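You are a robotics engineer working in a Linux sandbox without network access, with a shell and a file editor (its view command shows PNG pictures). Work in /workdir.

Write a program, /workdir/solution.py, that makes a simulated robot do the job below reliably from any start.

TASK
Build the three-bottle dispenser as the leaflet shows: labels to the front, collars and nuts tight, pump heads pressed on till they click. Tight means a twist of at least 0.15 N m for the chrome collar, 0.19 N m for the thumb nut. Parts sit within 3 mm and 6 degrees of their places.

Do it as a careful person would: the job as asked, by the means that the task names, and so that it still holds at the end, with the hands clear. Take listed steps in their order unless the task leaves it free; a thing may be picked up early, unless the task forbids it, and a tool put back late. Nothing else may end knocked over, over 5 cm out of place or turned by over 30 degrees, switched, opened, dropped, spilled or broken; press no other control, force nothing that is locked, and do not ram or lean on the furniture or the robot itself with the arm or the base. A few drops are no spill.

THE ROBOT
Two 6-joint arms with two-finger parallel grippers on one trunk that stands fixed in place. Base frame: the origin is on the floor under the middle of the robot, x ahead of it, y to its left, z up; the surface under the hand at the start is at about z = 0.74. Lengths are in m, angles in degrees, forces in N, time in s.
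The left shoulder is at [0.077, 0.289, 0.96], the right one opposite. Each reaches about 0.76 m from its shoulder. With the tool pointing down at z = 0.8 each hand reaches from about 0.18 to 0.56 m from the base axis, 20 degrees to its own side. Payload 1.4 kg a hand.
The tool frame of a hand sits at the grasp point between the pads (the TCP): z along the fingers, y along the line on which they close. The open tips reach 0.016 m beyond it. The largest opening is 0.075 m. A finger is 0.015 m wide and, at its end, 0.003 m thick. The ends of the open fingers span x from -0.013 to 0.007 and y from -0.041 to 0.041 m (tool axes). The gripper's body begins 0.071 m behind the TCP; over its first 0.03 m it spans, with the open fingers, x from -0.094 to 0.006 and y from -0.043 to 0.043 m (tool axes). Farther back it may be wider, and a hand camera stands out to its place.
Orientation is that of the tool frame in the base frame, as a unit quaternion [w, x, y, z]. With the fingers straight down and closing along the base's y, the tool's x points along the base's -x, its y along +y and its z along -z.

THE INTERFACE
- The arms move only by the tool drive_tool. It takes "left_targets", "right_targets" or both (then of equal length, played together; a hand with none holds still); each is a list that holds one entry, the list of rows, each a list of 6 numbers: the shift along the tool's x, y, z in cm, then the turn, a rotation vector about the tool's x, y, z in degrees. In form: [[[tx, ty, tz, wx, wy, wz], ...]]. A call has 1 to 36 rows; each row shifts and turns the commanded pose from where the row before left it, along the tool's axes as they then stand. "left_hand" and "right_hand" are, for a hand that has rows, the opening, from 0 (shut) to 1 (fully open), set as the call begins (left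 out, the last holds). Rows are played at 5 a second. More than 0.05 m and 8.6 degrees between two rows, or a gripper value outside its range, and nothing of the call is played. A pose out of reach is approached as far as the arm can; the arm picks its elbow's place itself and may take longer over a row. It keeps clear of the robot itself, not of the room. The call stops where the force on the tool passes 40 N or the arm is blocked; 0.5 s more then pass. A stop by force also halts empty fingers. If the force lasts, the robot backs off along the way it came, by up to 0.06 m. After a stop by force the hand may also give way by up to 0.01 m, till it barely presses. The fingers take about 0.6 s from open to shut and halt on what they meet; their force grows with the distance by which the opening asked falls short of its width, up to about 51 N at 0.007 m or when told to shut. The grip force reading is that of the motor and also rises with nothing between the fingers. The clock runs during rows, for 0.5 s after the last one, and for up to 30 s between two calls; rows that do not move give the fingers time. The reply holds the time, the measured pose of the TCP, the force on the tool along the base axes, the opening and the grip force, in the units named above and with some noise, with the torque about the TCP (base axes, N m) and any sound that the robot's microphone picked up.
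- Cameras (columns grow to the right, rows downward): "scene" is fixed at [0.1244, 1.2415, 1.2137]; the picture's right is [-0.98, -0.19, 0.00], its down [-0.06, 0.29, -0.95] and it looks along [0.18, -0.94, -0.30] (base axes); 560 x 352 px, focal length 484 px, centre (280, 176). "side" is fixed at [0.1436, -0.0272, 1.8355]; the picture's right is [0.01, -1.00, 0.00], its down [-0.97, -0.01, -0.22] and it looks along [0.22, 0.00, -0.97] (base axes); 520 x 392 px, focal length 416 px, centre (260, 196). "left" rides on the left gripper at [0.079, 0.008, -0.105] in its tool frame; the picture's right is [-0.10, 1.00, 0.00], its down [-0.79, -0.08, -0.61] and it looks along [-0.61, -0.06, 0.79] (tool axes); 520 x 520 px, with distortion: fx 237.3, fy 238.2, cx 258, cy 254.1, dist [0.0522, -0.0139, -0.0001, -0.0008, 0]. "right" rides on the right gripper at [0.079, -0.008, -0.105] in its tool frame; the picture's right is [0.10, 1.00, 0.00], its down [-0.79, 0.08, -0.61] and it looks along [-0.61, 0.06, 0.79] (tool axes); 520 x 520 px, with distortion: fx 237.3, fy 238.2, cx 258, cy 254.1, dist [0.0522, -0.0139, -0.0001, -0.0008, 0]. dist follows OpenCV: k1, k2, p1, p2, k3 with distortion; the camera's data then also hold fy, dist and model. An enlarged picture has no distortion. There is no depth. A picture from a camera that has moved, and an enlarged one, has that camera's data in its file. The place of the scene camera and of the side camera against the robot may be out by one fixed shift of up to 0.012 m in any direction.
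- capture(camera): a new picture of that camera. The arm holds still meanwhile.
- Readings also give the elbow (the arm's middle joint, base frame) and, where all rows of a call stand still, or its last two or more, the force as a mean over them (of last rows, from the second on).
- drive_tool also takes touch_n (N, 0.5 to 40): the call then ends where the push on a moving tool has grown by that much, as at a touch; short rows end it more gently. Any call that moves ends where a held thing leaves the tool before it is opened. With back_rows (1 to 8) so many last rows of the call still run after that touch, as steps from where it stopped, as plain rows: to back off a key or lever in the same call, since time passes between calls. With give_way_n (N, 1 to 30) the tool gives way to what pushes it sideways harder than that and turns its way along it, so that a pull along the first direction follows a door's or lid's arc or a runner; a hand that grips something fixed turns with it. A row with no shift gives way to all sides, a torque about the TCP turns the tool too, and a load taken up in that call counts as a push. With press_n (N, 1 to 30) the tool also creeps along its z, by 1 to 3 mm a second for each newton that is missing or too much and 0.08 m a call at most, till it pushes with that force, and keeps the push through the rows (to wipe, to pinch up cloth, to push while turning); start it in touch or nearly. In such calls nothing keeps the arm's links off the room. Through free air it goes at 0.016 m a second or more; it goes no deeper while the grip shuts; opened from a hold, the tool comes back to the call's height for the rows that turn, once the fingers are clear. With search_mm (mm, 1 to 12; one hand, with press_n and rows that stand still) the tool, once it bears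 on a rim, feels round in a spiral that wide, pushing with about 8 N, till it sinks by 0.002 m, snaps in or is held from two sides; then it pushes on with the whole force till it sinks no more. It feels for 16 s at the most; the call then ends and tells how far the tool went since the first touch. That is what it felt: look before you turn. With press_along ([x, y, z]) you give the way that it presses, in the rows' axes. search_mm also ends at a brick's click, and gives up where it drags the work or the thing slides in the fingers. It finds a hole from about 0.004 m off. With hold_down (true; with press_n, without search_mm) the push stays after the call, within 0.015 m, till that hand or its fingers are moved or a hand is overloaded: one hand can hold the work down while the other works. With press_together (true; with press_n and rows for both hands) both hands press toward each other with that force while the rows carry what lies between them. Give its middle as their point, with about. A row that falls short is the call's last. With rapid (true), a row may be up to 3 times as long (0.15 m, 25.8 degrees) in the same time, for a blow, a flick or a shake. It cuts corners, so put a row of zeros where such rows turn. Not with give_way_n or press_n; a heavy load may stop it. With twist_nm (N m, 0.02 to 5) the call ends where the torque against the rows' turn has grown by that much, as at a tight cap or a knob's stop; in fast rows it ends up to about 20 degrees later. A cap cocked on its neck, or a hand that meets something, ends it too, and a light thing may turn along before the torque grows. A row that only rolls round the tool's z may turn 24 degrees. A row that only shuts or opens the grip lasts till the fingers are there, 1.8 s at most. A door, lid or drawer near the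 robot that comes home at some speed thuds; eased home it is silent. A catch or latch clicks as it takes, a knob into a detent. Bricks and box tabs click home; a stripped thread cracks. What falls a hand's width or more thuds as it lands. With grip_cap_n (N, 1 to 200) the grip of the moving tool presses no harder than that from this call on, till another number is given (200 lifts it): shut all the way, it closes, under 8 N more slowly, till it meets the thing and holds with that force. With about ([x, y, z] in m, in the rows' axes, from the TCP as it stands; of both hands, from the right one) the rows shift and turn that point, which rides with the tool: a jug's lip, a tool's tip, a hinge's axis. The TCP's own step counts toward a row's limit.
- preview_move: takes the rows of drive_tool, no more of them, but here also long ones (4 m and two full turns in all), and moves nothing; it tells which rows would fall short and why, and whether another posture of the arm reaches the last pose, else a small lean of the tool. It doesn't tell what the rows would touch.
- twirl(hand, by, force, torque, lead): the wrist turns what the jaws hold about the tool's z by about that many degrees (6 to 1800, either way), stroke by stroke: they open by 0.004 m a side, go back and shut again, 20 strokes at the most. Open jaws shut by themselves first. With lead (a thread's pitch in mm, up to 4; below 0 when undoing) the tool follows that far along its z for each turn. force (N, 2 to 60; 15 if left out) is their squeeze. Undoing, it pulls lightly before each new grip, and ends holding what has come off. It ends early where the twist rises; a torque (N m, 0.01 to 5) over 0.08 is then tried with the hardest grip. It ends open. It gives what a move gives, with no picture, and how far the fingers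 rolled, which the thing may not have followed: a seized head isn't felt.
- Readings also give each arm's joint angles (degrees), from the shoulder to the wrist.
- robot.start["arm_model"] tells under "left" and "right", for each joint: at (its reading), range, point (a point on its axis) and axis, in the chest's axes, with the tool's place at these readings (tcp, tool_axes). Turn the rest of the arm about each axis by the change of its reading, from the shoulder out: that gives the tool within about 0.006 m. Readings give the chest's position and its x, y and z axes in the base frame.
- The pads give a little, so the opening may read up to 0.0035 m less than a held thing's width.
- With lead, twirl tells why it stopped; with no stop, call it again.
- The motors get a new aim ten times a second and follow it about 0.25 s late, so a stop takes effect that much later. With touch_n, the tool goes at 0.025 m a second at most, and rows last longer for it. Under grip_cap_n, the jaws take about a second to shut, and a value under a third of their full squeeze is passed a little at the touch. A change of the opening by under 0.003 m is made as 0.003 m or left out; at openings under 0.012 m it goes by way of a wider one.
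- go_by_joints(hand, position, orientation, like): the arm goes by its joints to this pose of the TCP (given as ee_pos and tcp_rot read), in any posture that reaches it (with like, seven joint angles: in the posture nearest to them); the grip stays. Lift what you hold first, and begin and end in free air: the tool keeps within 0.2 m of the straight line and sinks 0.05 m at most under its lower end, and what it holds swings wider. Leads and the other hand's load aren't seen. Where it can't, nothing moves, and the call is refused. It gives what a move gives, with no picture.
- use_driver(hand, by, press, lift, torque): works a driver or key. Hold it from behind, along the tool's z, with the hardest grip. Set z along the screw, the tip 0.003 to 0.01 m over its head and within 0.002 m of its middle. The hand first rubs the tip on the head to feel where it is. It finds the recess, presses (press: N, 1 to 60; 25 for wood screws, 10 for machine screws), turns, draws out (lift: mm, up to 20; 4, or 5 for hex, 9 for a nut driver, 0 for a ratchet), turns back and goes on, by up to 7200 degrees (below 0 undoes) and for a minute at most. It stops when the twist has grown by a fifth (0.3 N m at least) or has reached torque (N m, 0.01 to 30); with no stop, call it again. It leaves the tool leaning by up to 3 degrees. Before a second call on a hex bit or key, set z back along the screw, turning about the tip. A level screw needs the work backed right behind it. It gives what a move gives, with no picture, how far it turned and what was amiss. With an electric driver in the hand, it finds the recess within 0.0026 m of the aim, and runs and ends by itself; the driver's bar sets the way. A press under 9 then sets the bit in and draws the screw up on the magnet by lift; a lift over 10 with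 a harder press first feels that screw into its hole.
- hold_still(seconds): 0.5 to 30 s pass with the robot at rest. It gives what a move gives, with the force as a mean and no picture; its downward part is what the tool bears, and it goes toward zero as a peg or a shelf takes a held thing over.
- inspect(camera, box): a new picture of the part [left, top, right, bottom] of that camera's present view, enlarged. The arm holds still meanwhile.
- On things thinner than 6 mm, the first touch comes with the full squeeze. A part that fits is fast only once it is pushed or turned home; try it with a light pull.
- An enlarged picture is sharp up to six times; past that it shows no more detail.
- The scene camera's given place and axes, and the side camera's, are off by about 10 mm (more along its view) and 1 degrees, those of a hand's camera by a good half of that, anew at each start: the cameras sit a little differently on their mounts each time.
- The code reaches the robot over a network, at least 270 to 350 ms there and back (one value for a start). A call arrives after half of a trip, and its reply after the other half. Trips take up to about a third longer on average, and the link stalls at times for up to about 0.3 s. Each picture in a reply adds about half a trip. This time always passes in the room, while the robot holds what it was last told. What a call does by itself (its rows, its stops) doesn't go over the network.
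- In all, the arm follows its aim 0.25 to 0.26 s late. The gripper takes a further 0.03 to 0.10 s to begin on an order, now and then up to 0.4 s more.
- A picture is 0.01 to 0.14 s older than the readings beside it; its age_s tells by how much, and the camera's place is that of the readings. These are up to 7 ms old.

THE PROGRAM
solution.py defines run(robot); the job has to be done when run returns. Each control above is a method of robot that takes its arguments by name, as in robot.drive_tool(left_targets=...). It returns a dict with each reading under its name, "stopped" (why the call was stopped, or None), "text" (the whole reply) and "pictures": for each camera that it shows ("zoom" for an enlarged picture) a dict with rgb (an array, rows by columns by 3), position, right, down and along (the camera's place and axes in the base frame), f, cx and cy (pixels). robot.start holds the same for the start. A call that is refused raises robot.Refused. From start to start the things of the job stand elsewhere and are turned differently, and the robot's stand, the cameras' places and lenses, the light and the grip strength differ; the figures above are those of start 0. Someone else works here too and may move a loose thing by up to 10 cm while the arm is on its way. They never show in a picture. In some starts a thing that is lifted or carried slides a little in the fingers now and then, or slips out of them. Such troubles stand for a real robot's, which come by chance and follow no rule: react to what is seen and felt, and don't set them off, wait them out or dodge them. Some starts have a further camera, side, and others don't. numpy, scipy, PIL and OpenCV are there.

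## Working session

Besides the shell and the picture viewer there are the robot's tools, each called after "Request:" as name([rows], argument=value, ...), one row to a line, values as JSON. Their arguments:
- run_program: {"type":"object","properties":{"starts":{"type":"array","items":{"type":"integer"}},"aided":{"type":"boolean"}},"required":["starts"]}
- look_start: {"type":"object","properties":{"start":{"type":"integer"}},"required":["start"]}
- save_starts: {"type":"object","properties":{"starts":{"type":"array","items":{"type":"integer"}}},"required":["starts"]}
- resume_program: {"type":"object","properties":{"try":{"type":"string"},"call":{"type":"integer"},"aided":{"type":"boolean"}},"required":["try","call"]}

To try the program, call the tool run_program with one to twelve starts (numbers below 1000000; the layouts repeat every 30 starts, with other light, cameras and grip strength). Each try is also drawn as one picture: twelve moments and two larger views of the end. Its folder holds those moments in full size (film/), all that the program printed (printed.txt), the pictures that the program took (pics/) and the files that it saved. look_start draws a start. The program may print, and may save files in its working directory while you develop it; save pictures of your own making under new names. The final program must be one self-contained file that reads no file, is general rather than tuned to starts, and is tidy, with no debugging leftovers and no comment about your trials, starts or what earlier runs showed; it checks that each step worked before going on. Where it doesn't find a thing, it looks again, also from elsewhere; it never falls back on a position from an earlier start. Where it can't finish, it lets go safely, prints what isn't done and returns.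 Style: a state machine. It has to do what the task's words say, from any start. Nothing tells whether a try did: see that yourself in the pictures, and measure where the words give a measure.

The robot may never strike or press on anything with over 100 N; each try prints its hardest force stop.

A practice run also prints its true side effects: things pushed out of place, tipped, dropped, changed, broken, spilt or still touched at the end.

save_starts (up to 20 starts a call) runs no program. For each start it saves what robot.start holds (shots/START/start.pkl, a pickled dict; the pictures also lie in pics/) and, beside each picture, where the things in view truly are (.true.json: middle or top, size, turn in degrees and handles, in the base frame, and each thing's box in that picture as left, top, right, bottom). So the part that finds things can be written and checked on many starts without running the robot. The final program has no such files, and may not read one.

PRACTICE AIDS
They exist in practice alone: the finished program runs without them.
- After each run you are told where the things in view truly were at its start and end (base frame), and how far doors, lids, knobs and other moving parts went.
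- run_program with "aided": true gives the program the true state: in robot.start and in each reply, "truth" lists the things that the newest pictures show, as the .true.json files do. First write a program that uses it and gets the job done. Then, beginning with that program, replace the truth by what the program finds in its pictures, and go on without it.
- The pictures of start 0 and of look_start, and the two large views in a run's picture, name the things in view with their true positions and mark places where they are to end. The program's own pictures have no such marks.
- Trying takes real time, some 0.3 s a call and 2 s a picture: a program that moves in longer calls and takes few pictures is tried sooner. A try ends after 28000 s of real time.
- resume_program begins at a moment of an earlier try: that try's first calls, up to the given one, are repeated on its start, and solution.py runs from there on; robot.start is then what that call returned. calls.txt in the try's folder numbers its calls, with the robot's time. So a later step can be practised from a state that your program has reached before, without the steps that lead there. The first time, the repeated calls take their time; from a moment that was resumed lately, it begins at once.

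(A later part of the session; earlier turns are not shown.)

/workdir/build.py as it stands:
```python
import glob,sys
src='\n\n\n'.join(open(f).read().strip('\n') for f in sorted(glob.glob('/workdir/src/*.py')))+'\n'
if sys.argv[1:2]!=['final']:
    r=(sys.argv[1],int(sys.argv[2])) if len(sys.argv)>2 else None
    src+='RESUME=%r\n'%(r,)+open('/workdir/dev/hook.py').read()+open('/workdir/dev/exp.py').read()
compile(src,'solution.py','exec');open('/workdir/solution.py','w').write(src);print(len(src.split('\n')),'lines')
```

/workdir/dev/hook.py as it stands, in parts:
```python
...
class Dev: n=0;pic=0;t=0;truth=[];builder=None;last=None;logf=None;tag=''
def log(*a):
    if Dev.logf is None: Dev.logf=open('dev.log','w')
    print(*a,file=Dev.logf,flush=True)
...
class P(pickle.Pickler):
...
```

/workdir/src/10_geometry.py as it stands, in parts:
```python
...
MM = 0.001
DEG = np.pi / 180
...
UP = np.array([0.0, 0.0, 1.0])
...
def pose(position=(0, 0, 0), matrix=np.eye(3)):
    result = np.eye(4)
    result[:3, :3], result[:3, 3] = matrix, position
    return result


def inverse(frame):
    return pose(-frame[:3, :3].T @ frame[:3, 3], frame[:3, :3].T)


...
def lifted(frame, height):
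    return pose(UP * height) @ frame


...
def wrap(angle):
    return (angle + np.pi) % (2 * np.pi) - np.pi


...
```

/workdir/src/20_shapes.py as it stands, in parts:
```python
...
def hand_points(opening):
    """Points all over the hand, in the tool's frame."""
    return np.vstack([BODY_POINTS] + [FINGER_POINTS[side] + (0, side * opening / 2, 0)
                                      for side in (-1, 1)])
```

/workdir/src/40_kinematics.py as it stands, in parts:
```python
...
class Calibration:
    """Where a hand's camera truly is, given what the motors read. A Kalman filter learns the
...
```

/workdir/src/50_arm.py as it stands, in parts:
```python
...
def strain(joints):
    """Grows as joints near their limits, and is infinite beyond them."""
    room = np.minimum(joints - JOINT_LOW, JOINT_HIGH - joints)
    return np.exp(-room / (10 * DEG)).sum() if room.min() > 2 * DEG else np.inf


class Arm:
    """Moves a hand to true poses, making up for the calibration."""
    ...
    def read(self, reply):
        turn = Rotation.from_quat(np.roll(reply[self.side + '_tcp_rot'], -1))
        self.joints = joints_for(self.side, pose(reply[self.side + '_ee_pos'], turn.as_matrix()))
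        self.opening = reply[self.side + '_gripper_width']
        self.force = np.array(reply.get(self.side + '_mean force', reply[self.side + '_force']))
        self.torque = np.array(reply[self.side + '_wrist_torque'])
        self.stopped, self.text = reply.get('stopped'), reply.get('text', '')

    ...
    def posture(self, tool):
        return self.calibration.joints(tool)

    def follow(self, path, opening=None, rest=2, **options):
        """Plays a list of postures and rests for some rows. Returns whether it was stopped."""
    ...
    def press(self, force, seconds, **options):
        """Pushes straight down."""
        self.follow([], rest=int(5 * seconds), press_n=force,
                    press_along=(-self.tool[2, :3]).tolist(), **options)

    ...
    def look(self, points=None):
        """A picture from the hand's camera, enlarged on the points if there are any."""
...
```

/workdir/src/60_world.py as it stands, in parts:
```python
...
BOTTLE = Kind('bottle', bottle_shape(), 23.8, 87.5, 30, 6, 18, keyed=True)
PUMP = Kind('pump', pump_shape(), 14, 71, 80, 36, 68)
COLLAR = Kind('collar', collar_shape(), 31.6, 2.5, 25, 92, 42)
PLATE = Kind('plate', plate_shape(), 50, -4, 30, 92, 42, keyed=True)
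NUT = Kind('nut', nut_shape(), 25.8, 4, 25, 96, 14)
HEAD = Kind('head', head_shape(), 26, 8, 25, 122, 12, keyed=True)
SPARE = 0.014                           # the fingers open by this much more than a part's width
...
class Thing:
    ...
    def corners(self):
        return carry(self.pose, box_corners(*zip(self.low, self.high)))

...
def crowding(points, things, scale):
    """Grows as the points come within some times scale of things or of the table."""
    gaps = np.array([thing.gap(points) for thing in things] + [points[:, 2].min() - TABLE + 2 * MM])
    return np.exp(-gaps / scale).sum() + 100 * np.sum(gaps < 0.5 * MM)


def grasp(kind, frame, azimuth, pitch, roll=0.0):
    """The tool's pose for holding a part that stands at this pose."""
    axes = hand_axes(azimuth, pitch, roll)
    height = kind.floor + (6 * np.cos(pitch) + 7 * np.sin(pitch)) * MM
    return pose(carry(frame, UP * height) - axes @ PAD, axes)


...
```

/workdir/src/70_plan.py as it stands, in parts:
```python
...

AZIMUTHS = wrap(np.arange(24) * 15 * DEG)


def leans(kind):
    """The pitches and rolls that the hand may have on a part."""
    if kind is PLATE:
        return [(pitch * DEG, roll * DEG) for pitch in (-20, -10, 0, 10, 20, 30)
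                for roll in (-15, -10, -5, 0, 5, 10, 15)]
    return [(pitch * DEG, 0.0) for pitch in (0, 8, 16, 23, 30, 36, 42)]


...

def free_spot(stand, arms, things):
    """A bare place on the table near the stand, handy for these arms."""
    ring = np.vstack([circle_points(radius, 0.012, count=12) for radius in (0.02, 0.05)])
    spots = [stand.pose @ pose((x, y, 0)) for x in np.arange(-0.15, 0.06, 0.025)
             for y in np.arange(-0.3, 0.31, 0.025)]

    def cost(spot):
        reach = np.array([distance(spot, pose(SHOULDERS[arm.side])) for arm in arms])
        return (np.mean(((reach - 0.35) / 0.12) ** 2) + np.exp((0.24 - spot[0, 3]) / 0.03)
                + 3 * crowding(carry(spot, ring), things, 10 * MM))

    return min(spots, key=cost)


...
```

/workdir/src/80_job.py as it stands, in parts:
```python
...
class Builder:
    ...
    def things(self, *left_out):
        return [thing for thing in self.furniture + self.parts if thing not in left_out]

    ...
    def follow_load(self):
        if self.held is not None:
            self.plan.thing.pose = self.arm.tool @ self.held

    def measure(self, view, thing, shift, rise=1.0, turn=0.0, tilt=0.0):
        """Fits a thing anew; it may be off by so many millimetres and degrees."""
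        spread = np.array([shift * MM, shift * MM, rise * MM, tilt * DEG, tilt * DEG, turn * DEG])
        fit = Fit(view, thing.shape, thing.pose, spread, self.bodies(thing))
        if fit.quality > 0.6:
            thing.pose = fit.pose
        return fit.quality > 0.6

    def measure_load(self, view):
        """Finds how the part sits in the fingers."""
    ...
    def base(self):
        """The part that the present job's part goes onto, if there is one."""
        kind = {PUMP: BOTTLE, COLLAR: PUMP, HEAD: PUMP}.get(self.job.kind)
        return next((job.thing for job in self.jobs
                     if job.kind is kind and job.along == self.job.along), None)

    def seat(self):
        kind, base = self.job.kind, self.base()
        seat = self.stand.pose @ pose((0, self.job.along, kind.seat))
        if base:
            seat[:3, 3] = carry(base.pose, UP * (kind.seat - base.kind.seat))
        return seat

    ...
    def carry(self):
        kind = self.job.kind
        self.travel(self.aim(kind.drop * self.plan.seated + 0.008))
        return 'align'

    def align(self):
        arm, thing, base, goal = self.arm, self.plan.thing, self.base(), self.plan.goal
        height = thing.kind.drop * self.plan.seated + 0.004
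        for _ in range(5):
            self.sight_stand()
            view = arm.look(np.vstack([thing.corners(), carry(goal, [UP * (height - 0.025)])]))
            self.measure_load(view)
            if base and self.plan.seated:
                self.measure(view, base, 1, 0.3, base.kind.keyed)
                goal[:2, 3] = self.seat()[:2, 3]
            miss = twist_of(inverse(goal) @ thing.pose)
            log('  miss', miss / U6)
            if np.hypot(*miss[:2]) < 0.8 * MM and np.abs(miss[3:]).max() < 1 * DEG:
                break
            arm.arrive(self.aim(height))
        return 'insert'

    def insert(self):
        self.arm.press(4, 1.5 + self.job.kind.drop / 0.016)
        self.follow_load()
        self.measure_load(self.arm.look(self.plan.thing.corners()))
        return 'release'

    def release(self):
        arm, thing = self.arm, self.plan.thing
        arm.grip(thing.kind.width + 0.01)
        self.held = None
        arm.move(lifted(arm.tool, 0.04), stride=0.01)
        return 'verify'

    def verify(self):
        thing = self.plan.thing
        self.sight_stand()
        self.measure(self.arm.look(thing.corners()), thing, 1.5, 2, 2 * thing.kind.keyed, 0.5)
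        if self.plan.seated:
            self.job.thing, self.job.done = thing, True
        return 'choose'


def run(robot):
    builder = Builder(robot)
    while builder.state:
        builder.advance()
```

```bash
cd /workdir && cut -c1-220 runs/013_start0/dev.log | grep -v 'n10 '
```

```text
== align @236 428s real0 collar 62
  v237 stand q0.75 n133 sh0.40 d [ 0.5 -1.   0.  -0.1 -0.  -0.2] at [ 0.5 -1.   0. ] tilt0.1 yaw-0.2 
  v238 collar q0.89 n76 sh0.77 d [ 0.7  0.7  0.1  0.1 -0.1  0. ] at [  2.4  63.1 153.6] tilt0.6 yaw60.4 vs truth [-0.6  0.1  0.6] yaw 0 (tilt 0)
  v238 pump q1.00 n101 sh0.51 d [-0.4  0.5  0.   0.   0.   0. ] at [-1.2 60.2 38.8] tilt0.7 yaw0.1 vs truth [-1.2 -2.8  2.8] yaw 0 (tilt 0)
  miss [ 3.8 -1.9 58.8  0.1 -0.6  0.4]
 #239 432s drive r n8 [ 8.8  0.7 10.4]  F [0.8 1.2 0.1] T [-0.01, 0.01, 0.02] w30.0 f50   
  v240 stand q0.67 n136 sh0.45 d [-1.   1.3  0.2  0.1 -0.   0.1] at [-1.   1.3  0.2] tilt0.1 yaw0.1 
  v241 collar q0.90 n76 sh0.76 d [-0. -0.  0.  0.  0. -0.] at [ -1.3  56.5 139. ] tilt1.1 yaw60.0 vs truth [-0.3 -0.5  1. ] yaw 0 (tilt 1)
  v241 pump q1.00 n65 sh0.33 d [-0.2  0.  -0.   0.   0.   0. ] at [-1.4 60.2 38.8] tilt0.7 yaw0.1 vs truth [-1.4 -2.8  2.8] yaw 0 (tilt 0)
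  miss [-3.8 -2.1 44.2  0.1  1.1 -0. ]
 #242 436s drive r n8 [-3.3  3.1 -0.2]  F [1.4 1.9 0.1] T [-0.02, 0.02, 0.01] w30.0 f51   
  v243 stand q0.69 n133 sh0.43 d [-0.6  1.4  0.3  0.1 -0.1  0.1] at [-0.6  1.4  0.3] tilt0.1 yaw0.1 
  v244 collar q0.89 n75 sh0.76 d [-0. -0.  0. -0.  0. -0.] at [ -1.   61.  138.2] tilt0.4 yaw60.2 vs truth [-0.  -1.   0.2] yaw 0 (tilt 1)
  v244 pump q0.97 n68 sh0.35 d [-0.  -0.1  0.   0.   0.   0. ] at [-1.4 60.1 38.8] tilt0.7 yaw0.1 vs truth [-1.4 -2.9  2.8] yaw 0 (tilt 0)
  miss [ 0.4 -0.1 43.4 -0.3  0.2  0.2]
== insert @244 436s real14 collar 62
 #245 442s drive r n20 [0. 0. 0.] {'press_n': 4, 'press_along': [0.3799570555806226, 0.0030668294152984034, 0.924999043497798]} F [0.7 0.7 1.6] T [-0.02, 0.21, 0.0] w30.0 f50   
  v246 collar q0.93 n50 sh0.49 d [ 0.2  0.2  0.  -0.3  0.4 -0.1] at [-0.3 62.4 99.3] tilt0.4 yaw60.0 vs truth [-0.3 -0.6 -1.7] yaw 0 (tilt 0)
== release @246 442s real23 collar 62
   height [-0.3 62.4 99.3] None
 #247 446s drive r n12 [ 1.3 -4.  -0.2] {'grip_cap_n': 15, 'right_hand': 0.581} F [-2.2 -2.3 -0. ] T [0.0, -0.04, -0.02] w42.9 f0   
  v248 collar q0.87 n71 sh0.74 d [2.6 0.4 1.5 0.  0.  0. ] at [  1.3  61.1 100.8] tilt0.0 yaw60.0 vs truth [ 1.3 -1.9 -0.2] yaw 0 (tilt 0)
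 #249 451s drive r n15 [-1.9  4.6  0.9] {'grip_cap_n': 15, 'right_hand': 0.0} F [-1.7 -2.9  0.8] T [-0.05, -0.05, 0.02] w30.7 f13   
  STROKE 0 before [[0.37, 0.113, 0.848], [0.841, 0.856], -30.0, 0] [[0.37, 0.05, 0.795], -90.0] Tz 0.02 lag [ 0.  -0.3 -0.4  0.8  0.2  0.1] 
 #250 455s drive r n12 [ 0.7 -4.8 -2. ] {'grip_cap_n': 15, 'right_hand': 0.581} F [-1.4 -1.1  0.4] T [-0.01, -0.08, 0.01] w43.7 f0   
  v251 collar q0.86 n73 sh0.77 d [ 2.6  0.2 -0.4  0.   0.   0. ] at [  1.3  60.9 100.4] tilt0.0 yaw60.0 vs truth [ 0.3 -2.1  0.4] yaw 0 (tilt 0)
 #252 460s drive r n15 [-1.2  4.5  2.6] {'grip_cap_n': 15, 'right_hand': 0.0} F [-2.1 -2.5  2. ] T [-0.04, -0.01, 0.04] w31.1 f11   
  STROKE 1 before [[0.371, 0.113, 0.848], [0.84, 0.855], -89.0, 0] [[0.37, 0.05, 0.795], -90.0] Tz 0.04 lag [ 0.   0.1 -0.9  1.2  0.1  0.1] 
 #253 463s drive r n12 [ 0.7 -4.8 -2. ] {'grip_cap_n': 15, 'right_hand': 0.581} F [-1.8 -1.9 -0.2] T [0.01, -0.02, -0.04] w44.0 f0   
  v254 collar q0.92 n78 sh0.77 d [ 2.3  0.4 -0.2  0.   0.   0. ] at [  1.   61.1 100.2] tilt0.0 yaw60.0 vs truth [-0.  -1.9  0.2] yaw 0 (tilt 0)
 #255 469s drive r n15 [-1.2  4.5  2.4] {'grip_cap_n': 15, 'right_hand': 0.0} F [-2.  -2.3  2.8] T [-0.09, -0.01, 0.03] w31.1 f11   
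  STROKE 2 before [[0.371, 0.113, 0.848], [0.84, 0.855], -148.0, 0] [[0.37, 0.05, 0.795], -90.0] Tz 0.03 lag [ 0.  -0.1 -0.4  0.9  0.1  0.5] 
 #256 472s drive r n12 [ 0.7 -4.8 -2. ] {'grip_cap_n': 15, 'right_hand': 0.581} F [-2.1 -2.5 -0.1] T [0.02, -0.01, -0.02] w44.0 f0   
  v257 collar q0.89 n74 sh0.75 d [ 2.6  0.3 -0.4  0.   0.   0. ] at [ 1.3 61.1 99.9] tilt0.0 yaw60.0 vs truth [ 0.3 -1.9 -0.1] yaw 0 (tilt 0)
 #258 477s drive r n15 [-1.2  4.5  2.6] {'grip_cap_n': 15, 'right_hand': 0.0} F [-2.2 -2.9  1.2] T [-0.05, -0.03, 0.05] w31.1 f11   
  STROKE 3 before [[0.371, 0.113, 0.847], [0.84, 0.855], 153.0, 0] [[0.37, 0.05, 0.795], -90.0] Tz 0.05 lag [ 0.2 -0.3 -0.2  0.6  0.5  0.4] 
 #259 481s drive r n12 [ 0.7 -4.8 -2. ] {'grip_cap_n': 15, 'right_hand': 0.581} F [-1.6 -1.9 -0.2] T [-0.01, -0.04, -0.03] w43.3 f0   
  v260 collar q0.88 n72 sh0.74 d [ 2.1  0.1 -0.1  0.   0.   0. ] at [ 0.9 60.9 99.7] tilt0.0 yaw60.0 vs truth [-0.1 -2.1  0.7] yaw 0 (tilt 0)
 #261 486s drive r n15 [-1.3  4.5  2.4] {'grip_cap_n': 15, 'right_hand': 0.0} F [-1.9 -2.9  1.1] T [-0.01, -0.04, 0.06] w31.1 f14   
  STROKE 4 before [[0.371, 0.113, 0.847], [0.839, 0.854], 95.0, 0] [[0.37, 0.05, 0.795], -90.0] Tz 0.06 lag [ 0.1 -0.3 -0.1  0.5  0.3  0.4] 
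 #262 489s drive r n12 [ 0.7 -4.8 -2. ] {'grip_cap_n': 15, 'right_hand': 0.581} F [-1.3 -1.3  0.2] T [-0.03, 0.0, -0.03] w43.3 f0   
  v263 collar q0.85 n68 sh0.72 d [ 2.7 -0.1 -0.3  0.   0.   0. ] at [ 1.4 60.7 99.4] tilt0.0 yaw60.0 vs truth [ 0.4 -2.3  0.4] yaw 0 (tilt 0)
 #264 495s drive r n15 [-1.2  4.5  2.5] {'grip_cap_n': 15, 'right_hand': 0.0} F [-1.6 -1.9  1.6] T [-0.04, -0.01, 0.05] w31.4 f9   
  STROKE 5 before [[0.371, 0.113, 0.847], [0.839, 0.854], 36.0, 0] [[0.37, 0.05, 0.795], -90.0] Tz 0.05 lag [ 0.1 -0.2 -0.4  0.8  0.3  0.1] 
 #265 498s drive r n12 [ 0.7 -4.8 -2. ] {'grip_cap_n': 15, 'right_hand': 0.581} F [-2.  -2.5  0.4] T [0.01, -0.02, -0.02] w43.3 f0   
  v266 collar q0.86 n68 sh0.71 d [ 2.7  0.2 -0.8  0.   0.   0. ] at [ 1.4 61.  98.6] tilt0.0 yaw60.0 vs truth [ 0.4 -2.  -0.4] yaw 0 (tilt 0)
 #267 503s drive r n15 [-1.   4.5  3. ] {'grip_cap_n': 15, 'right_hand': 0.0} F [-2.3 -2.4  3.1] T [-0.11, -0.02, 0.05] w31.4 f13   
  STROKE 6 before [[0.371, 0.113, 0.846], [0.839, 0.854], -23.0, 0] [[0.37, 0.05, 0.795], -90.0] Tz 0.05 lag [ 0.2  0.4 -1.3  1.5  0.1  0.4] 
 #268 506s drive r n12 [ 0.7 -4.8 -2. ] {'grip_cap_n': 15, 'right_hand': 0.581} F [-2.1 -2.2 -0.2] T [-0.02, -0.02, -0.01] w43.3 f0   
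  v269 collar q0.94 n73 sh0.70 d [ 2.8  0.2 -0.1  0.   0.   0. ] at [ 1.5 61.  98.5] tilt0.0 yaw60.0 vs truth [ 0.5 -2.   0.5] yaw 0 (tilt 0)
 #270 512s drive r n15 [-1.3  4.5  2.3] {'grip_cap_n': 15, 'right_hand': 0.0} F [-2.4 -2.3  1.6] T [-0.05, -0.02, 0.01] w31.4 f14   
  STROKE 7 before [[0.371, 0.113, 0.846], [0.838, 0.853], -81.0, 0] [[0.37, 0.05, 0.795], -90.0] Tz 0.01 lag [ 0.2 -0.1 -0.4  0.7  0.3  0.4] 
 #271 515s drive r n12 [ 0.7 -4.8 -2. ] {'grip_cap_n': 15, 'right_hand': 0.581} F [-1.2 -1.3 -0.1] T [0.02, 0.01, -0.02] w43.7 f0   
  v272 collar q0.92 n71 sh0.70 d [ 2.7  0.1 -0.2  0.   0.   0. ] at [ 1.4 60.9 98.3] tilt0.0 yaw60.0 vs truth [ 0.4 -2.1  0.3] yaw 0 (tilt 0)
 #273 520s drive r n15 [-1.2  4.5  2.4] {'grip_cap_n': 15, 'right_hand': 0.0} F [-2.  -2.3  2.3] T [-0.05, -0.06, 0.06] w31.4 f14   
  STROKE 8 before [[0.371, 0.113, 0.846], [0.838, 0.853], -140.0, 0] [[0.37, 0.05, 0.795], -90.0] Tz 0.06 lag [ 0.2  0.1 -0.9  1.2  0.2  0.2] 
 #274 524s drive r n12 [ 0.7 -4.8 -2. ] {'grip_cap_n': 15, 'right_hand': 0.581} F [-1.8 -1.9  0. ] T [-0.03, 0.0, -0.04] w43.7 f0   
  v275 collar q0.93 n71 sh0.69 d [ 2.4 -0.  -0.7  0.   0.   0. ] at [ 1.1 60.7 97.6] tilt0.0 yaw60.0 vs truth [ 0.1 -2.3 -0.4] yaw 0 (tilt 0)
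 #276 529s drive r n15 [-1.   4.5  2.9] {'grip_cap_n': 15, 'right_hand': 0.0} F [-2.3 -2.6  1.8] T [-0.06, -0.06, 0.08] w31.4 f14   
  STROKE 9 before [[0.371, 0.113, 0.845], [0.838, 0.853], 162.0, 0] [[0.37, 0.05, 0.795], -90.0] Tz 0.08 lag [ 0.2  0.1 -0.8  1.   0.3  0.3] 
 #277 532s drive r n12 [ 0.7 -4.8 -2. ] {'grip_cap_n': 15, 'right_hand': 0.581} F [-2.4 -2.5 -0.1] T [0.03, -0.03, -0.02] w43.7 f0   
  v278 collar q0.91 n69 sh0.69 d [2.7 0.2 0.  0.  0.  0. ] at [ 1.5 60.9 97.6] tilt0.0 yaw60.0 vs truth [ 0.5 -2.1  0.6] yaw 0 (tilt 0)
 #279 538s drive r n15 [-1.3  4.5  2.2] {'grip_cap_n': 15, 'right_hand': 0.0} F [-2.1 -2.6  1.9] T [-0.02, -0.03, 0.05] w31.4 f13   
  STROKE 10 before [[0.371, 0.113, 0.845], [0.837, 0.852], 103.0, 0] [[0.37, 0.05, 0.795], -90.0] Tz 0.05 lag [ 0.1 -0.1 -0.4  0.9  0.2  0.6] 
 #280 541s drive r n12 [ 0.7 -4.8 -2. ] {'grip_cap_n': 15, 'right_hand': 0.581} F [-2.7 -2.4 -0.2] T [-0.01, -0.03, -0.08] w43.7 f0   
  v281 collar q0.86 n65 sh0.68 d [ 2.7  0.2 -0.6  0.   0.   0. ] at [ 1.4 61.  97.1] tilt0.0 yaw60.0 vs truth [ 0.4 -2.   0.1] yaw 0 (tilt 0)
 #282 546s drive r n15 [-1.1  4.5  2.7] {'grip_cap_n': 15, 'right_hand': 0.0} F [-1.9 -2.6  2.1] T [-0.07, -0.05, 0.03] w31.8 f14   
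  STROKE 11 before [[0.371, 0.113, 0.845], [0.837, 0.852], 44.0, 0] [[0.37, 0.05, 0.795], -90.0] Tz 0.03 lag [ 0.2  0.2 -1.   1.4  0.3  0.3] 
 #283 549s drive r n12 [ 0.7 -4.8 -2. ] {'grip_cap_n': 15, 'right_hand': 0.581} F [-1.2 -1.8  0.5] T [0.01, -0.05, -0.04] w43.7 f0   
  v284 collar q0.89 n68 sh0.69 d [ 2.4  0.2 -0.3  0.   0.   0. ] at [ 1.1 61.  96.8] tilt0.0 yaw60.0 vs truth [ 0.1 -2.  -0.2] yaw 0 (tilt 0)
 #285 555s drive r n15 [-1.2  4.5  2.5] {'grip_cap_n': 15, 'right_hand': 0.0} F [-2.  -2.1  3.4] T [-0.09, -0.02, 0.07] w31.8 f14   
  STROKE 12 before [[0.371, 0.113, 0.844], [0.837, 0.852], -14.0, 0] [[0.37, 0.05, 0.795], -90.0] Tz 0.07 lag [ 0.2  0.1 -0.9  1.3  0.3  0.6] 
 #286 558s drive r n12 [ 0.7 -4.8 -2. ] {'grip_cap_n': 15, 'right_hand': 0.581} F [-1.6 -1.1  0.3] T [-0.01, -0.01, -0.02] w43.7 f0   
  v287 collar q0.95 n70 sh0.67 d [ 2.7 -0.1 -0.4  0.   0.   0. ] at [ 1.4 60.6 96.4] tilt0.0 yaw60.0 vs truth [ 0.4 -2.4 -0.6] yaw 0 (tilt 0)
 #288 563s drive r n15 [-1.2  4.5  2.6] {'grip_cap_n': 15, 'right_hand': 0.0} F [-2.2 -2.5  0.9] T [0.0, -0.01, 0.02] w31.4 f14   
  STROKE 13 before [[0.371, 0.113, 0.844], [0.837, 0.852], -72.0, 0] [[0.37, 0.05, 0.795], -90.0] Tz 0.02 lag [ 0.3 -0.1 -0.7  1.   0.6  0.2] 
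 #289 566s drive r n12 [ 0.7 -4.8 -2. ] {'grip_cap_n': 15, 'right_hand': 0.581} F [-2.1 -2.1 -0.1] T [-0.01, -0.03, -0.03] w43.7 f0   
  v290 collar q0.88 n66 sh0.68 d [ 2.6  0.  -0.2  0.   0.   0. ] at [ 1.3 60.8 96.2] tilt0.0 yaw60.0 vs truth [ 0.3 -2.2  0.2] yaw 0 (tilt 0)
 #291 572s drive r n15 [-1.2  4.5  2.4] {'grip_cap_n': 15, 'right_hand': 0.0} F [-2.2 -2.6  2. ] T [-0.08, -0.05, 0.08] w31.4 f13   
  STROKE 14 before [[0.371, 0.113, 0.844], [0.836, 0.851], -131.0, 0] [[0.37, 0.05, 0.795], -90.0] Tz 0.08 lag [ 0.3 -0.1 -0.3  0.7  0.6  0.5] 
 #292 575s drive r n12 [ 0.7 -4.8 -2. ] {'grip_cap_n': 15, 'right_hand': 0.581} F [-1.2 -0.8  0.1] T [-0.01, 0.0, -0.04] w43.7 f0   
  v293 collar q0.93 n69 sh0.67 d [ 2.7  0.  -0.2  0.   0.   0. ] at [ 1.4 60.8 96.1] tilt0.0 yaw60.0 vs truth [ 0.4 -2.2  0.1] yaw 0 (tilt 0)
 #294 580s drive r n15 [-1.3  4.5  2.4] {'grip_cap_n': 15, 'right_hand': 0.0} F [-2.3 -2.4  2.3] T [-0.08, -0.02, 0.08] w31.4 f13   
  STROKE 15 before [[0.371, 0.113, 0.843], [0.836, 0.851], 171.0, 0] [[0.37, 0.05, 0.795], -90.0] Tz 0.08 lag [ 0.2 -0.1 -0.5  1.1  0.4  0.5] 
 #295 584s drive r n12 [ 0.7 -4.8 -2. ] {'grip_cap_n': 15, 'right_hand': 0.581} F [-0.7 -0.8  0.1] T [0.03, -0.04, -0.02] w43.3 f0   
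  v296 collar q0.92 n68 sh0.67 d [ 2.4  0.3 -0.1  0.   0.   0. ] at [ 1.1 61.  95.9] tilt0.0 yaw60.0 vs truth [ 0.1 -2.  -0.1] yaw 0 (tilt 0)
 #297 589s drive r n15 [-1.3  4.5  2.3] {'grip_cap_n': 15, 'right_hand': 0.0} F [-0.9 -0.8  3.2] T [-0.1, -0.07, 0.04] w31.4 f13   
  STROKE 16 before [[0.371, 0.113, 0.843], [0.836, 0.851], 113.0, 0] [[0.37, 0.05, 0.795], -90.0] Tz 0.04 lag [ 0.3 -0.3 -0.3  0.9  0.6  0.7] 
 #298 592s drive r n12 [ 0.7 -4.8 -2. ] {'grip_cap_n': 15, 'right_hand': 0.581} F [-2.  -1.7  0.1] T [0.0, 0.0, -0.02] w43.3 f0   
  v299 collar q0.89 n65 sh0.66 d [ 2.7 -0.2 -0.5  0.   0.   0. ] at [ 1.4 60.6 95.4] tilt0.0 yaw60.0 vs truth [ 0.4 -2.4  0.4] yaw 0 (tilt 0)
 #300 598s drive r n15 [-1.1  4.5  2.7] {'grip_cap_n': 15, 'right_hand': 0.0} F [-2.  -2.1  3.2] T [-0.07, 0.0, 0.05] w31.1 f13   
  STROKE 17 before [[0.371, 0.113, 0.843], [0.835, 0.85], 54.0, 0] [[0.37, 0.05, 0.795], -90.0] Tz 0.05 lag [ 0.4 -0.1 -0.6  1.1  0.7  0.6] 
 #301 601s drive r n12 [ 0.7 -4.8 -2. ] {'grip_cap_n': 15, 'right_hand': 0.581} F [-2.1 -2.1 -0. ] T [-0.02, -0.02, -0.01] w44.0 f0   
  v302 collar q0.92 n66 sh0.65 d [ 2.6  0.5 -0.3  0.   0.   0. ] at [ 1.3 61.2 95.1] tilt0.0 yaw60.0 vs truth [ 0.3 -1.8  0.1] yaw 0 (tilt 0)
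 #303 606s drive r n15 [-1.2  4.5  2.5] {'grip_cap_n': 15, 'right_hand': 0.0} F [-1.8 -2.9  2.1] T [-0.02, -0.01, 0.38] w31.4 f18   
  STROKE 18 before [[0.371, 0.113, 0.842], [0.835, 0.85], -3.0, 0] [[0.37, 0.05, 0.795], -90.0] Tz 0.38 lag [ 0.3 -0.2 -0.5  1.4  0.7  2.6] 
 #304 610s drive r n12 [ 0.7 -4.8 -2. ] {'grip_cap_n': 15, 'right_hand': 0.581} F [-2.  -1.9  0. ] T [-0.01, -0.02, 0.02] w43.3 f0   
  v305 collar q0.93 n68 sh0.66 d [ 2.1 -0.3 -0.5  0.   0.   0. ] at [ 0.8 60.4 94.6] tilt0.0 yaw60.0 vs truth [ 0.8 -1.6 -0.4] yaw 0 (tilt 0)
 #306 615s drive r n15 [-1.1  4.5  2.7] {'grip_cap_n': 15, 'right_hand': 0.0} F [-0.8 -2.6  0.2] T [-0.04, -0.04, 0.31] w31.4 f14   
  STROKE 19 before [[0.37, 0.112, 0.842], [0.835, 0.85], -48.0, 0] [[0.37, 0.05, 0.795], -90.0] Tz 0.31 lag [ 0.2 -0.2 -0.4  1.7  0.4  1.5] 
 #307 619s drive r n12 [ 0.7 -4.8 -2. ] {'grip_cap_n': 15, 'right_hand': 0.581} F [-2.1 -2.1  0. ] T [-0.01, -0.04, -0.06] w43.3 f0   
  v308 collar q0.92 n67 sh0.66 d [ 2.  -0.2  0.1  0.   0.   0. ] at [ 0.7 60.5 94.7] tilt0.0 yaw60.0 vs truth [ 0.7 -1.5 -0.3] yaw 0 (tilt 0)
 #309 624s drive r n15 [-1.3  4.6  2.1] {'grip_cap_n': 15, 'right_hand': 0.0} F [-0.8 -2.   0.6] T [0.01, -0.01, 0.29] w31.1 f10   
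  STROKE 20 before [[0.37, 0.112, 0.842], [0.835, 0.85], -49.0, 0] [[0.37, 0.05, 0.795], -90.0] Tz 0.29 lag [ 0.4 -0.  -0.9  2.2  0.5  1.7] 
```

```bash
cd /workdir
python3 - <<'E'
p='src/60_world.py';s=open(p).read()
s=s.replace("31.6, 2.5, 25, 92, 42)","31.6, 2.5, 25, 94.7, 39)").replace("25.8, 4, 25, 96, 14)","25.8, 4, 25, 95, 15)")
open(p,'w').write(s)
p='src/70_plan.py';s=open(p).read()
s=s.replace('''def free_spot(''','''def sweep(arm, kind, seat, azimuth, pitch, things):
    """How far the hand can swing round a screwed part, either way from this azimuth."""
    points = hand_points(kind.width + SPARE)

    def free(angle):
        tool = grasp(kind, seat, angle, pitch)
        return (max(strain(arm.posture(lifted(tool, rise))) for rise in (0, 0.012)) < 0.9
                and crowding(carry(tool, points), things, 4 * MM) < 0.6)

    ends = []
    for way in (1, -1):
        count = next((count for count in range(3, 12)
                      if not free(azimuth + way * (count + 1) * SWING)), 12)
        ends.append(azimuth + way * count * SWING)
    return ends


def free_spot(''')
s=s.replace("AZIMUTHS = wrap(np.arange(24) * 15 * DEG)\n","AZIMUTHS = wrap(np.arange(24) * 15 * DEG)\nSWING = 8 * DEG             # a screwing hand turns this far in a row\n")
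open(p,'w').write(s)
p='src/80_job.py';s=open(p).read()
s=s.replace('''        if base:
            seat[:3, 3] = carry(base.pose, UP * (kind.seat - base.kind.seat))
''','')
s=s.replace("kind, base = self.job.kind, self.base()\n        seat =","kind = self.job.kind\n        seat =")
s=s.replace("{PUMP: BOTTLE, COLLAR: PUMP, HEAD: PUMP}","{PUMP: BOTTLE, HEAD: PUMP}")
s=s.replace('''                self.measure(view, base, 1, 0.3, base.kind.keyed)
                goal[:2, 3] = self.seat()[:2, 3]
''','''                base.pose = self.stand.pose @ pose((0, self.job.along, base.kind.seat))
                self.measure(view, base, 1, 0.3, base.kind.keyed)
                goal[:2, 3] = base.pose[:2, 3]
''')
s=s.replace("""            self.job.thing, self.job.done = thing, True
""","""            self.job.thing, self.job.done = thing, True
            thing.pose = self.seat()
""")
s=s.replace("""        self.measure_load(self.arm.look(self.plan.thing.corners()))
        return 'release'
""","""        self.measure_load(self.arm.look(self.plan.thing.corners()))
        return {COLLAR: 'fasten', NUT: 'fasten', HEAD: 'click'}.get(self.job.kind, 'release')

    def fasten(self):
        arm, thing, kind = self.arm, self.plan.thing, self.job.kind
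        pitch, seat = leans(kind)[self.plan.row][0], self.seat()
        angle = np.arctan2(-arm.tool[0, 1], arm.tool[1, 1])
        first, last = sweep(arm, kind, seat, angle, pitch, self.things(thing))
        log('  sweep', np.array([first, angle, last]) / DEG)
        seat[2, 3], force, self.held = thing.pose[2, 3], 15 if kind is COLLAR else 20, None
        twists = []

        def swing(start, end, sink):
            angles = np.linspace(start, end, round(abs(end - start) / SWING) + 1)
            return [arm.posture(lifted(grasp(kind, seat, each, pitch), -sink)) for each in angles]

        for stroke in range(self.strokes):
            arm.follow([arm.aim] * 4 + swing(angle, last, 2.5 * MM), 0, rest=1, grip_cap_n=force)
            twists.append(arm.torque[2])
            arm.follow([arm.aim] * 2 + swing(last, first, 0), kind.width + 0.012, rest=1)
            angle, thing.pose = first, seat.copy()
            if self.measure(arm.look(thing.corners()), thing, 2, 2):
                seat[2, 3] = thing.pose[2, 3]
            log('  STROKE', stroke, twists[-1], near(self, kind.name, seat), near(self, 'stand', seat))
            if len(twists) > 2 and min(twists[-2:]) > np.median(twists) + 0.15:
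                break
        return 'release'

    def click(self):
        for force in (8, 14, 20, 27):
            self.arm.press(force, 1.5)
            self.measure_load(self.arm.look(self.plan.thing.corners()))
            log('  CLICK', force, near(self, 'head', self.seat()), near(self, 'pump', self.seat()))
        return 'release'
""")
open(p,'w').write(s)
E
cat > dev/exp.py <<'E'
def height(b): b.follow_load();return carry(inverse(b.stand.pose),b.plan.thing.pose[:3,3])/MM
def near(b,name,P):
    c=[t for t in Dev.truth if t['name'].endswith(name)]
    if not c: return None
    t=min(c,key=lambda t:np.linalg.norm(np.array(t['centre'][:2])-P[:2,3]));return [t[k] for k in('centre','foot_top_z','yaw','tilt')]
def experiment(b):
    a=b.arm
    if not hasattr(Dev,'fresh'):
        Dev.fresh=1
        for x in b.arms:
            if not hasattr(x,'aim'):
                x.aim=x.joints;c=x.calibration;c.values[24:]=0;c.covariance[24:]=0;c.covariance[:,24:]=0;c.covariance[:6,:6]+=np.eye(6)*(.1*DEG)**2
        for j in b.jobs:
            if j.done: j.thing.pose=b.stand.pose@pose((0,j.along,j.kind.seat))
        if b.state=='align': b.plan.goal[:3,3]=b.seat()[:3,3]
        b.jobs=[j for j in b.jobs if not(j.kind is COLLAR and j.along<.01)]
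    b.strokes=40
    if b.state in('release','fasten','click'): log('   height',height(b),a.stopped)
    if b.state=='choose' and b.jobs[-3].done: return True
E
python3 build.py 012_start0 236
```

```text
1350 lines
```

Request:
resume_program(try="012_start0", call=236, aided=true)

```text
start 0: the program ran to its end; ended at 698 s after 75 calls; force stops 0; side effects: hk disp collar2 is still touched; picture: runs/014_start0/film.png
truly, at the start (base frame, m): square shampoo bottle middle [0.364, 0.335, 0.789], turned -71.0 degrees; white pump middle [0.5, -0.202, 0.795], turned -90.0 degrees; square body wash bottle middle [0.382, 0.474, 0.789], turned 12.0 degrees; white pump middle [0.5, -0.25, 0.795], turned -90.0 degrees; square hand soap bottle middle [0.227, 0.171, 0.789], turned -53.0 degrees; white pump middle [0.5, -0.298, 0.795], turned -90.0 degrees; locking plate middle [0.48, 0.35, 0.754], turned -90.0 degrees; chrome collar middle [0.453, -0.095, 0.747], turned 56.0 degrees; pump head middle [0.246, -0.066, 0.75], turned -116.0 degrees; chrome collar middle [0.36, -0.182, 0.747], turned -69.0 degrees; pump head middle [0.286, -0.233, 0.75], turned -78.0 degrees; chrome collar middle [0.398, -0.338, 0.747], turned -56.0 degrees; pump head middle [0.299, -0.34, 0.75], turned -63.0 degrees; thumb nut middle [0.268, -0.144, 0.747], turned -102.0 degrees; thumb nut middle [0.223, -0.327, 0.747], turned -134.0 degrees; dispenser stand middle [0.37, 0.05, 0.795], turned -90.0 degrees
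truly, at the end (base frame, m): square shampoo bottle middle [0.364, 0.113, 0.798], turned -90.0 degrees; white pump middle [0.37, 0.05, 0.825], turned -121.0 degrees; square body wash bottle middle [0.369, 0.05, 0.795], turned -90.0 degrees; white pump middle [0.37, -0.013, 0.825], turned -150.0 degrees; square hand soap bottle middle [0.37, -0.013, 0.795], turned -90.0 degrees; white pump middle [0.36, 0.112, 0.827], turned -92.0 degrees; locking plate middle [0.48, 0.35, 0.754], turned -90.0 degrees; chrome collar middle [0.453, -0.095, 0.747], turned 56.0 degrees; pump head middle [0.246, -0.066, 0.75], turned -116.0 degrees; chrome collar middle [0.36, -0.182, 0.747], turned -69.0 degrees; pump head middle [0.286, -0.233, 0.75], turned -78.0 degrees; chrome collar middle [0.358, 0.113, 0.844], turned -59.0 degrees; pump head middle [0.299, -0.34, 0.75], turned -63.0 degrees; thumb nut middle [0.268, -0.144, 0.747], turned -102.0 degrees; thumb nut middle [0.223, -0.327, 0.747], turned -134.0 degrees; dispenser stand middle [0.37, 0.05, 0.795], turned -90.0 degrees
first, 0), kind.width + 0.012, rest=1)
    ~~~~~~~~~~^^^^^^^^^^^^^^^^^^^^^^^^^^^^^^^^^^^^^^^^^^^^^^^^^^^^^^^^^^^^^^^^^^^
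  File "solution.py", line 701, in follow
    self.read(self.robot.drive_tool(**options))
              ~~~~~~~~~~~~~~~~~~~~~^^^^^^^^^^^
  File "solution.py", line 1243, in call
    r=getattr(s.r,name)(**kw);Dev.n+=1;s.note(r)
           ~~~~~~~~~~~~^^
Refused: row 3 steps farther than a row can; nothing moved

calls 310 time 697.9 real 504
```

```bash
cd /workdir && cut -c1-250 runs/014_start0/dev.log | grep -v ' v[0-9]* collar' | sed -n '10,90p'
```

```text
== insert @244 436s real15 collar 62
 #245 442s drive r n19 [0. 0. 0.] {'press_n': 4, 'press_along': [0.38014231261525133, -0.0023650230426990023, 0.9249249855126281]} F [-0.2 -0.5  2.4] T [0.0, 0.02, 0.0] w30.0 f50   
== fasten @246 442s real23 collar 62
   height [ -0.3  61.6 100.6] None
  sweep [116.8  44.8 -11.2]
 #247 446s drive r n13 [-2.9  2.9  2.7] {'grip_cap_n': 15, 'right_hand': 0.0} F [-3.7 -3.5  6.2] T [-0.02, -0.04, 0.03] w30.7 f18   
 #248 450s drive r n20 [  2.2 -10.1  -3.2] {'right_hand': 0.581} F [-2.4 -2.5 -1.1] T [0.01, -0.03, -0.02] w43.7 f0   
  STROKE 0 0.03 [[0.37, 0.112, 0.848], [0.84, 0.855], -85.0, 0] [[0.37, 0.05, 0.795], [0.74, 0.85], -90.0, 0]
 #250 457s drive r n22 [-3.7  9.4  3.3] {'grip_cap_n': 15, 'right_hand': 0.0} F [-1.8 -4.7 -0.3] T [0.01, -0.01, -0.02] w31.4 f12   
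 #251 462s drive r n20 [  2.2 -10.1  -3.2] {'right_hand': 0.581} F [-2.1 -2.3 -0.3] T [0.0, -0.04, -0.02] w43.3 f0   
  STROKE 1 -0.02 [[0.37, 0.112, 0.847], [0.84, 0.855], 148.0, 0] [[0.37, 0.05, 0.795], [0.74, 0.85], -90.0, 0]
 #253 469s drive r n22 [-3.2  9.4  4.5] {'grip_cap_n': 15, 'right_hand': 0.0} F [-1.7 -3.3  1.1] T [0.01, -0.05, 0.02] w31.4 f14   
 #254 474s drive r n20 [  2.2 -10.1  -3.2] {'right_hand': 0.581} F [-2.2 -1.9 -1.7] T [-0.02, 0.02, -0.03] w43.7 f0   
  STROKE 2 0.02 [[0.37, 0.112, 0.847], [0.839, 0.854], 21.0, 0] [[0.37, 0.05, 0.795], [0.74, 0.85], -90.0, 0]
 #256 480s drive r n22 [-3.2  9.4  4.4] {'grip_cap_n': 15, 'right_hand': 0.0} F [1.1 2.6 2.2] T [-0.11, -0.04, 0.05] w31.4 f13   
 #257 485s drive r n20 [  2.2 -10.1  -3.2] {'right_hand': 0.581} F [-2. -3.  0.] T [-0.04, 0.0, -0.06] w43.3 f0   
  STROKE 3 0.05 [[0.37, 0.112, 0.846], [0.838, 0.853], -105.0, 0] [[0.37, 0.05, 0.795], [0.74, 0.85], -90.0, 0]
 #259 492s drive r n22 [-3.3  9.4  4.3] {'grip_cap_n': 15, 'right_hand': 0.0} F [-1.7 -4.1 -0.1] T [-0.04, 0.0, 0.06] w31.1 f13   
 #260 497s drive r n20 [  2.2 -10.1  -3.2] {'right_hand': 0.581} F [-3.  -2.9  0.7] T [0.01, -0.05, 0.0] w44.0 f0   
  STROKE 4 0.06 [[0.37, 0.112, 0.845], [0.838, 0.853], 128.0, 0] [[0.37, 0.05, 0.795], [0.74, 0.85], -90.0, 0]
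 #262 504s drive r n22 [-3.2  9.4  4.5] {'grip_cap_n': 15, 'right_hand': 0.0} F [-2.1 -3.   0.6] T [0.01, -0.02, 0.05] w31.1 f15   
 #263 509s drive r n20 [  2.2 -10.1  -3.2] {'right_hand': 0.581} F [-2.4 -2.4 -0.5] T [0.01, -0.03, -0.03] w44.0 f0   
  STROKE 5 0.05 [[0.37, 0.112, 0.844], [0.837, 0.852], 1.0, 0] [[0.37, 0.05, 0.795], [0.74, 0.85], -90.0, 0]
 #265 516s drive r n22 [-3.3  9.4  4.1] {'grip_cap_n': 15, 'right_hand': 0.0} F [-1.4 -3.7  1.9] T [-0.1, -0.02, 0.02] w31.4 f12   
 #266 521s drive r n20 [  2.2 -10.1  -3.2] {'right_hand': 0.581} F [-2.1 -2.4 -0.2] T [0.0, -0.02, -0.01] w43.3 f0   
  STROKE 6 0.02 [[0.37, 0.112, 0.844], [0.836, 0.851], -125.0, 0] [[0.37, 0.05, 0.795], [0.74, 0.85], -90.0, 0]
 #268 527s drive r n22 [-3.2  9.4  4.4] {'grip_cap_n': 15, 'right_hand': 0.0} F [-2.2 -2.8  1.6] T [-0.06, -0.04, 0.03] w31.4 f13   
 #269 532s drive r n20 [  2.2 -10.1  -3.2] {'right_hand': 0.581} F [-2.6 -3.1 -0.9] T [-0.01, -0.03, -0.03] w43.7 f0   
  STROKE 7 0.03 [[0.37, 0.112, 0.843], [0.836, 0.851], 108.0, 0] [[0.37, 0.05, 0.795], [0.74, 0.85], -90.0, 0]
 #271 539s drive r n22 [-3.2  9.4  4.5] {'grip_cap_n': 15, 'right_hand': 0.0} F [2.  2.2 5.1] T [-0.1, -0.01, 0.07] w31.4 f12   
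 #272 544s drive r n20 [  2.2 -10.1  -3.2] {'right_hand': 0.581} F [-3.  -3.2  0.3] T [0.0, -0.05, -0.05] w43.3 f0   
  STROKE 8 0.07 [[0.37, 0.112, 0.842], [0.835, 0.85], -18.0, 0] [[0.37, 0.05, 0.795], [0.74, 0.85], -90.0, 0]
 #274 552s drive r n22 [-3.3  9.4  4.3] {'grip_cap_n': 15, 'right_hand': 0.0} F [ 1.3 -2.9  0.2] T [0.01, -0.02, 0.01] w0.0 f1 stopped in row 22 (right hand): the held thing left the tool; the commanded pose is now the measured one {'stopped in row 2
 #275 557s drive r n20 [ 11.1 -13.2  -8.4] {'right_hand': 0.581} F [-2.8 -3.2 -1.1] T [-0.01, -0.04, -0.02] w44.0 f0   
  STROKE 9 0.01 [[0.371, 0.112, 0.842], [0.835, 0.85], -47.0, 0] [[0.37, 0.05, 0.795], [0.74, 0.85], -90.0, 0]
 #277 563s drive r n22 [-3.4  9.4  4. ] {'grip_cap_n': 15, 'right_hand': 0.0} F [-1.4 -4.2  0.1] T [-0.03, 0.02, 0.11] w31.1 f14   
 #278 568s drive r n20 [  2.2 -10.1  -3.2] {'right_hand': 0.581} F [-2.4 -2.4  0.8] T [0.04, 0.0, -0.01] w42.9 f0   
  STROKE 10 0.11 [[0.37, 0.112, 0.842], [0.835, 0.85], -58.0, 0] [[0.37, 0.05, 0.795], [0.74, 0.85], -90.0, 0]
 #280 575s drive r n22 [-3.6  9.4  3.6] {'grip_cap_n': 15, 'right_hand': 0.0} F [-0.9 -3.7 -0.3] T [-0.01, -0.04, 0.11] w31.1 f13   
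 #281 580s drive r n20 [  2.2 -10.1  -3.2] {'right_hand': 0.581} F [-3.2 -2.4 -1. ] T [0.01, -0.04, -0.06] w44.0 f0   
  STROKE 11 0.11 [[0.37, 0.113, 0.842], [0.835, 0.85], -58.0, 0] [[0.37, 0.05, 0.795], [0.74, 0.85], -90.0, 0]
 #283 587s drive r n22 [-3.4  9.4  3.8] {'grip_cap_n': 15, 'right_hand': 0.0} F [-0.4 -3.2 -0.1] T [-0.03, -0.01, 0.09] w31.1 f10   
 #284 592s drive r n20 [  2.2 -10.1  -3.2] {'right_hand': 0.581} F [-2.5 -2.2 -0.5] T [0.0, -0.03, 0.03] w43.7 f0   
  STROKE 12 0.09 [[0.37, 0.113, 0.842], [0.835, 0.85], -57.0, 0] [[0.37, 0.05, 0.795], [0.74, 0.85], -90.0, 0]
 #286 599s drive r n22 [-3.5  9.4  3.8] {'grip_cap_n': 15, 'right_hand': 0.0} F [2.8 1.9 2.4] T [0.02, 0.08, -0.02] w5.2 f0 stopped in row 22 (right hand): the held thing left the tool; the commanded pose is now the measured one {'stopped in row 22 (
 #287 604s drive r n20 [ 12.8 -12.9  -3.5] {'right_hand': 0.581} F [0.  0.2 0.1] T [0.02, -0.02, -0.02] w43.3 f0   
  STROKE 13 -0.02 [[0.371, 0.113, 0.842], [0.835, 0.85], -58.0, 0] [[0.37, 0.05, 0.795], [0.74, 0.85], -90.0, 0]
 #289 612s drive r n22 [-3.5  9.4  3.8] {'grip_cap_n': 15, 'right_hand': 0.0} F [-0.2 -3.5  1.7] T [-0.01, 0.02, -0.05] w23.7 f10   
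 #290 617s drive r n20 [  2.2 -10.1  -3.2] {'right_hand': 0.581} F [-2.8 -2.1  0. ] T [-0.03, -0.02, -0.04] w43.7 f0   
  STROKE 14 -0.05 [[0.37, 0.113, 0.842], [0.835, 0.85], -57.0, 0] [[0.37, 0.05, 0.795], [0.74, 0.85], -90.0, 0]
 #292 624s drive r n22 [-3.6  9.4  3.5] {'grip_cap_n': 15, 'right_hand': 0.0} F [ 0.9  0.7 -0.7] T [0.01, 0.03, -0.01] w0.0 f1 stopped in row 22 (right hand): the held thing left the tool; the commanded pose is now the measured one {'stopped in row 2
 #293 630s drive r n20 [ 12.7 -14.2  -3.4] {'right_hand': 0.581} F [-3.3 -3.  -0.7] T [0.0, 0.0, -0.01] w43.7 f0   
  STROKE 15 -0.01 [[0.371, 0.113, 0.842], [0.835, 0.85], -58.0, 0] [[0.37, 0.05, 0.795], [0.74, 0.85], -90.0, 0]
 #295 637s drive r n22 [-3.4  9.4  4.1] {'grip_cap_n': 15, 'right_hand': 0.0} F [2.2 0.9 2.4] T [-0.01, 0.04, 0.0] w0.0 f32 stopped in row 22 (right hand): the held thing left the tool; the commanded pose is now the measured one {'stopped in row 22 (
 #296 643s drive r n20 [ 13.1 -13.3  -4.1] {'right_hand': 0.581} F [-2.7 -4.2 -0.8] T [0.01, -0.03, -0.01] w43.7 f0   
  STROKE 16 0.0 [[0.371, 0.113, 0.842], [0.835, 0.85], -58.0, 0] [[0.37, 0.05, 0.795], [0.74, 0.85], -90.0, 0]
 #298 649s drive r n22 [-3.6  9.4  3.5] {'grip_cap_n': 15, 'right_hand': 0.0} F [-0.2 -2.3  0.2] T [0.0, 0.05, 0.14] w31.4 f12   
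 #299 655s drive r n20 [  2.2 -10.1  -3.2] {'right_hand': 0.581} F [-2.2 -2.7  0.5] T [-0.01, -0.03, -0.04] w43.3 f0   
  STROKE 17 0.14 [[0.37, 0.112, 0.842], [0.835, 0.85], -59.0, 0] [[0.37, 0.05, 0.795], [0.74, 0.85], -90.0, 0]
 #301 662s drive r n22 [-3.5  9.4  3.7] {'grip_cap_n': 15, 'right_hand': 0.0} F [-0.9 -2.6 -0.9] T [0.08, -0.06, -0.03] w4.8 f0 stopped in row 22 (right hand): the held thing left the tool; the commanded pose is now the measured one {'stopped in row 
 #302 667s drive r n20 [ 13.1 -12.6  -1.5] {'right_hand': 0.581} F [-3.2 -3.6 -0.4] T [0.02, 0.0, -0.04] w44.0 f0   
  STROKE 18 -0.03 [[0.37, 0.113, 0.842], [0.835, 0.85], -59.0, 0] [[0.37, 0.05, 0.795], [0.74, 0.85], -90.0, 0]
 #304 674s drive r n22 [-3.5  9.4  3.8] {'grip_cap_n': 15, 'right_hand': 0.0} F [ 0.  -3.4  0.9] T [0.05, -0.01, 0.02] w27.0 f5   
 #305 679s drive r n20 [  2.2 -10.1  -3.2] {'right_hand': 0.581} F [-2.7 -3.  -0.6] T [0.01, 0.01, -0.05] w43.3 f0   
  STROKE 19 0.02 [[0.37, 0.113, 0.842], [0.835, 0.85], -58.0, 0] [[0.37, 0.05, 0.795], [0.74, 0.85], -90.0, 0]
 #307 686s drive r n22 [-3.5  9.4  3.7] {'grip_cap_n': 15, 'right_hand': 0.0} F [-1.3 -3.3 -1.3] T [-0.03, -0.04, 0.14] w31.4 f12   
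 #308 691s drive r n20 [  2.2 -10.1  -3.2] {'right_hand': 0.581} F [-2.5 -2.8 -0.5] T [-0.02, -0.03, 0.0] w42.9 f0   
  STROKE 20 0.14 [[0.371, 0.112, 0.842], [0.835, 0.85], -59.0, 0] [[0.37, 0.05, 0.795], [0.74, 0.85], -90.0, 0]
 #310 698s drive r n22 [-3.5  9.4  3.7] {'grip_cap_n': 15, 'right_hand': 0.0} F [ 0.7 -0.2  0.8] T [-0.02, 0.0, -0.04] w0.0 f5 stopped in row 20 (right hand): the held thing left the tool; the commanded pose is now the measured one {'stopped in row 2
Traceback (most recent call last):
  File "solution.py", line 1328, in run
    b.advance()
    ~~~~~~~~~^^
  File "solution.py", line 1016, in advance
    self.state = getattr(self, self.state)()
                 ~~~~~~~~~~~~~~~~~~~~~~~~~^^
  File "solution.py", line 1188, in fasten
    arm.follow([arm.aim] * 2 + swing(last, first, 0), kind.width + 0.012, rest=1)
    ~~~~~~~~~~^^^^^^^^^^^^^^^^^^^^^^^^^^^^^^^^^^^^^^^^^^^^^^^^^^^^^^^^^^^^^^^^^^^
  File "solution.py", line 701, in follow
    self.read(self.robot.drive_tool(**options))
```

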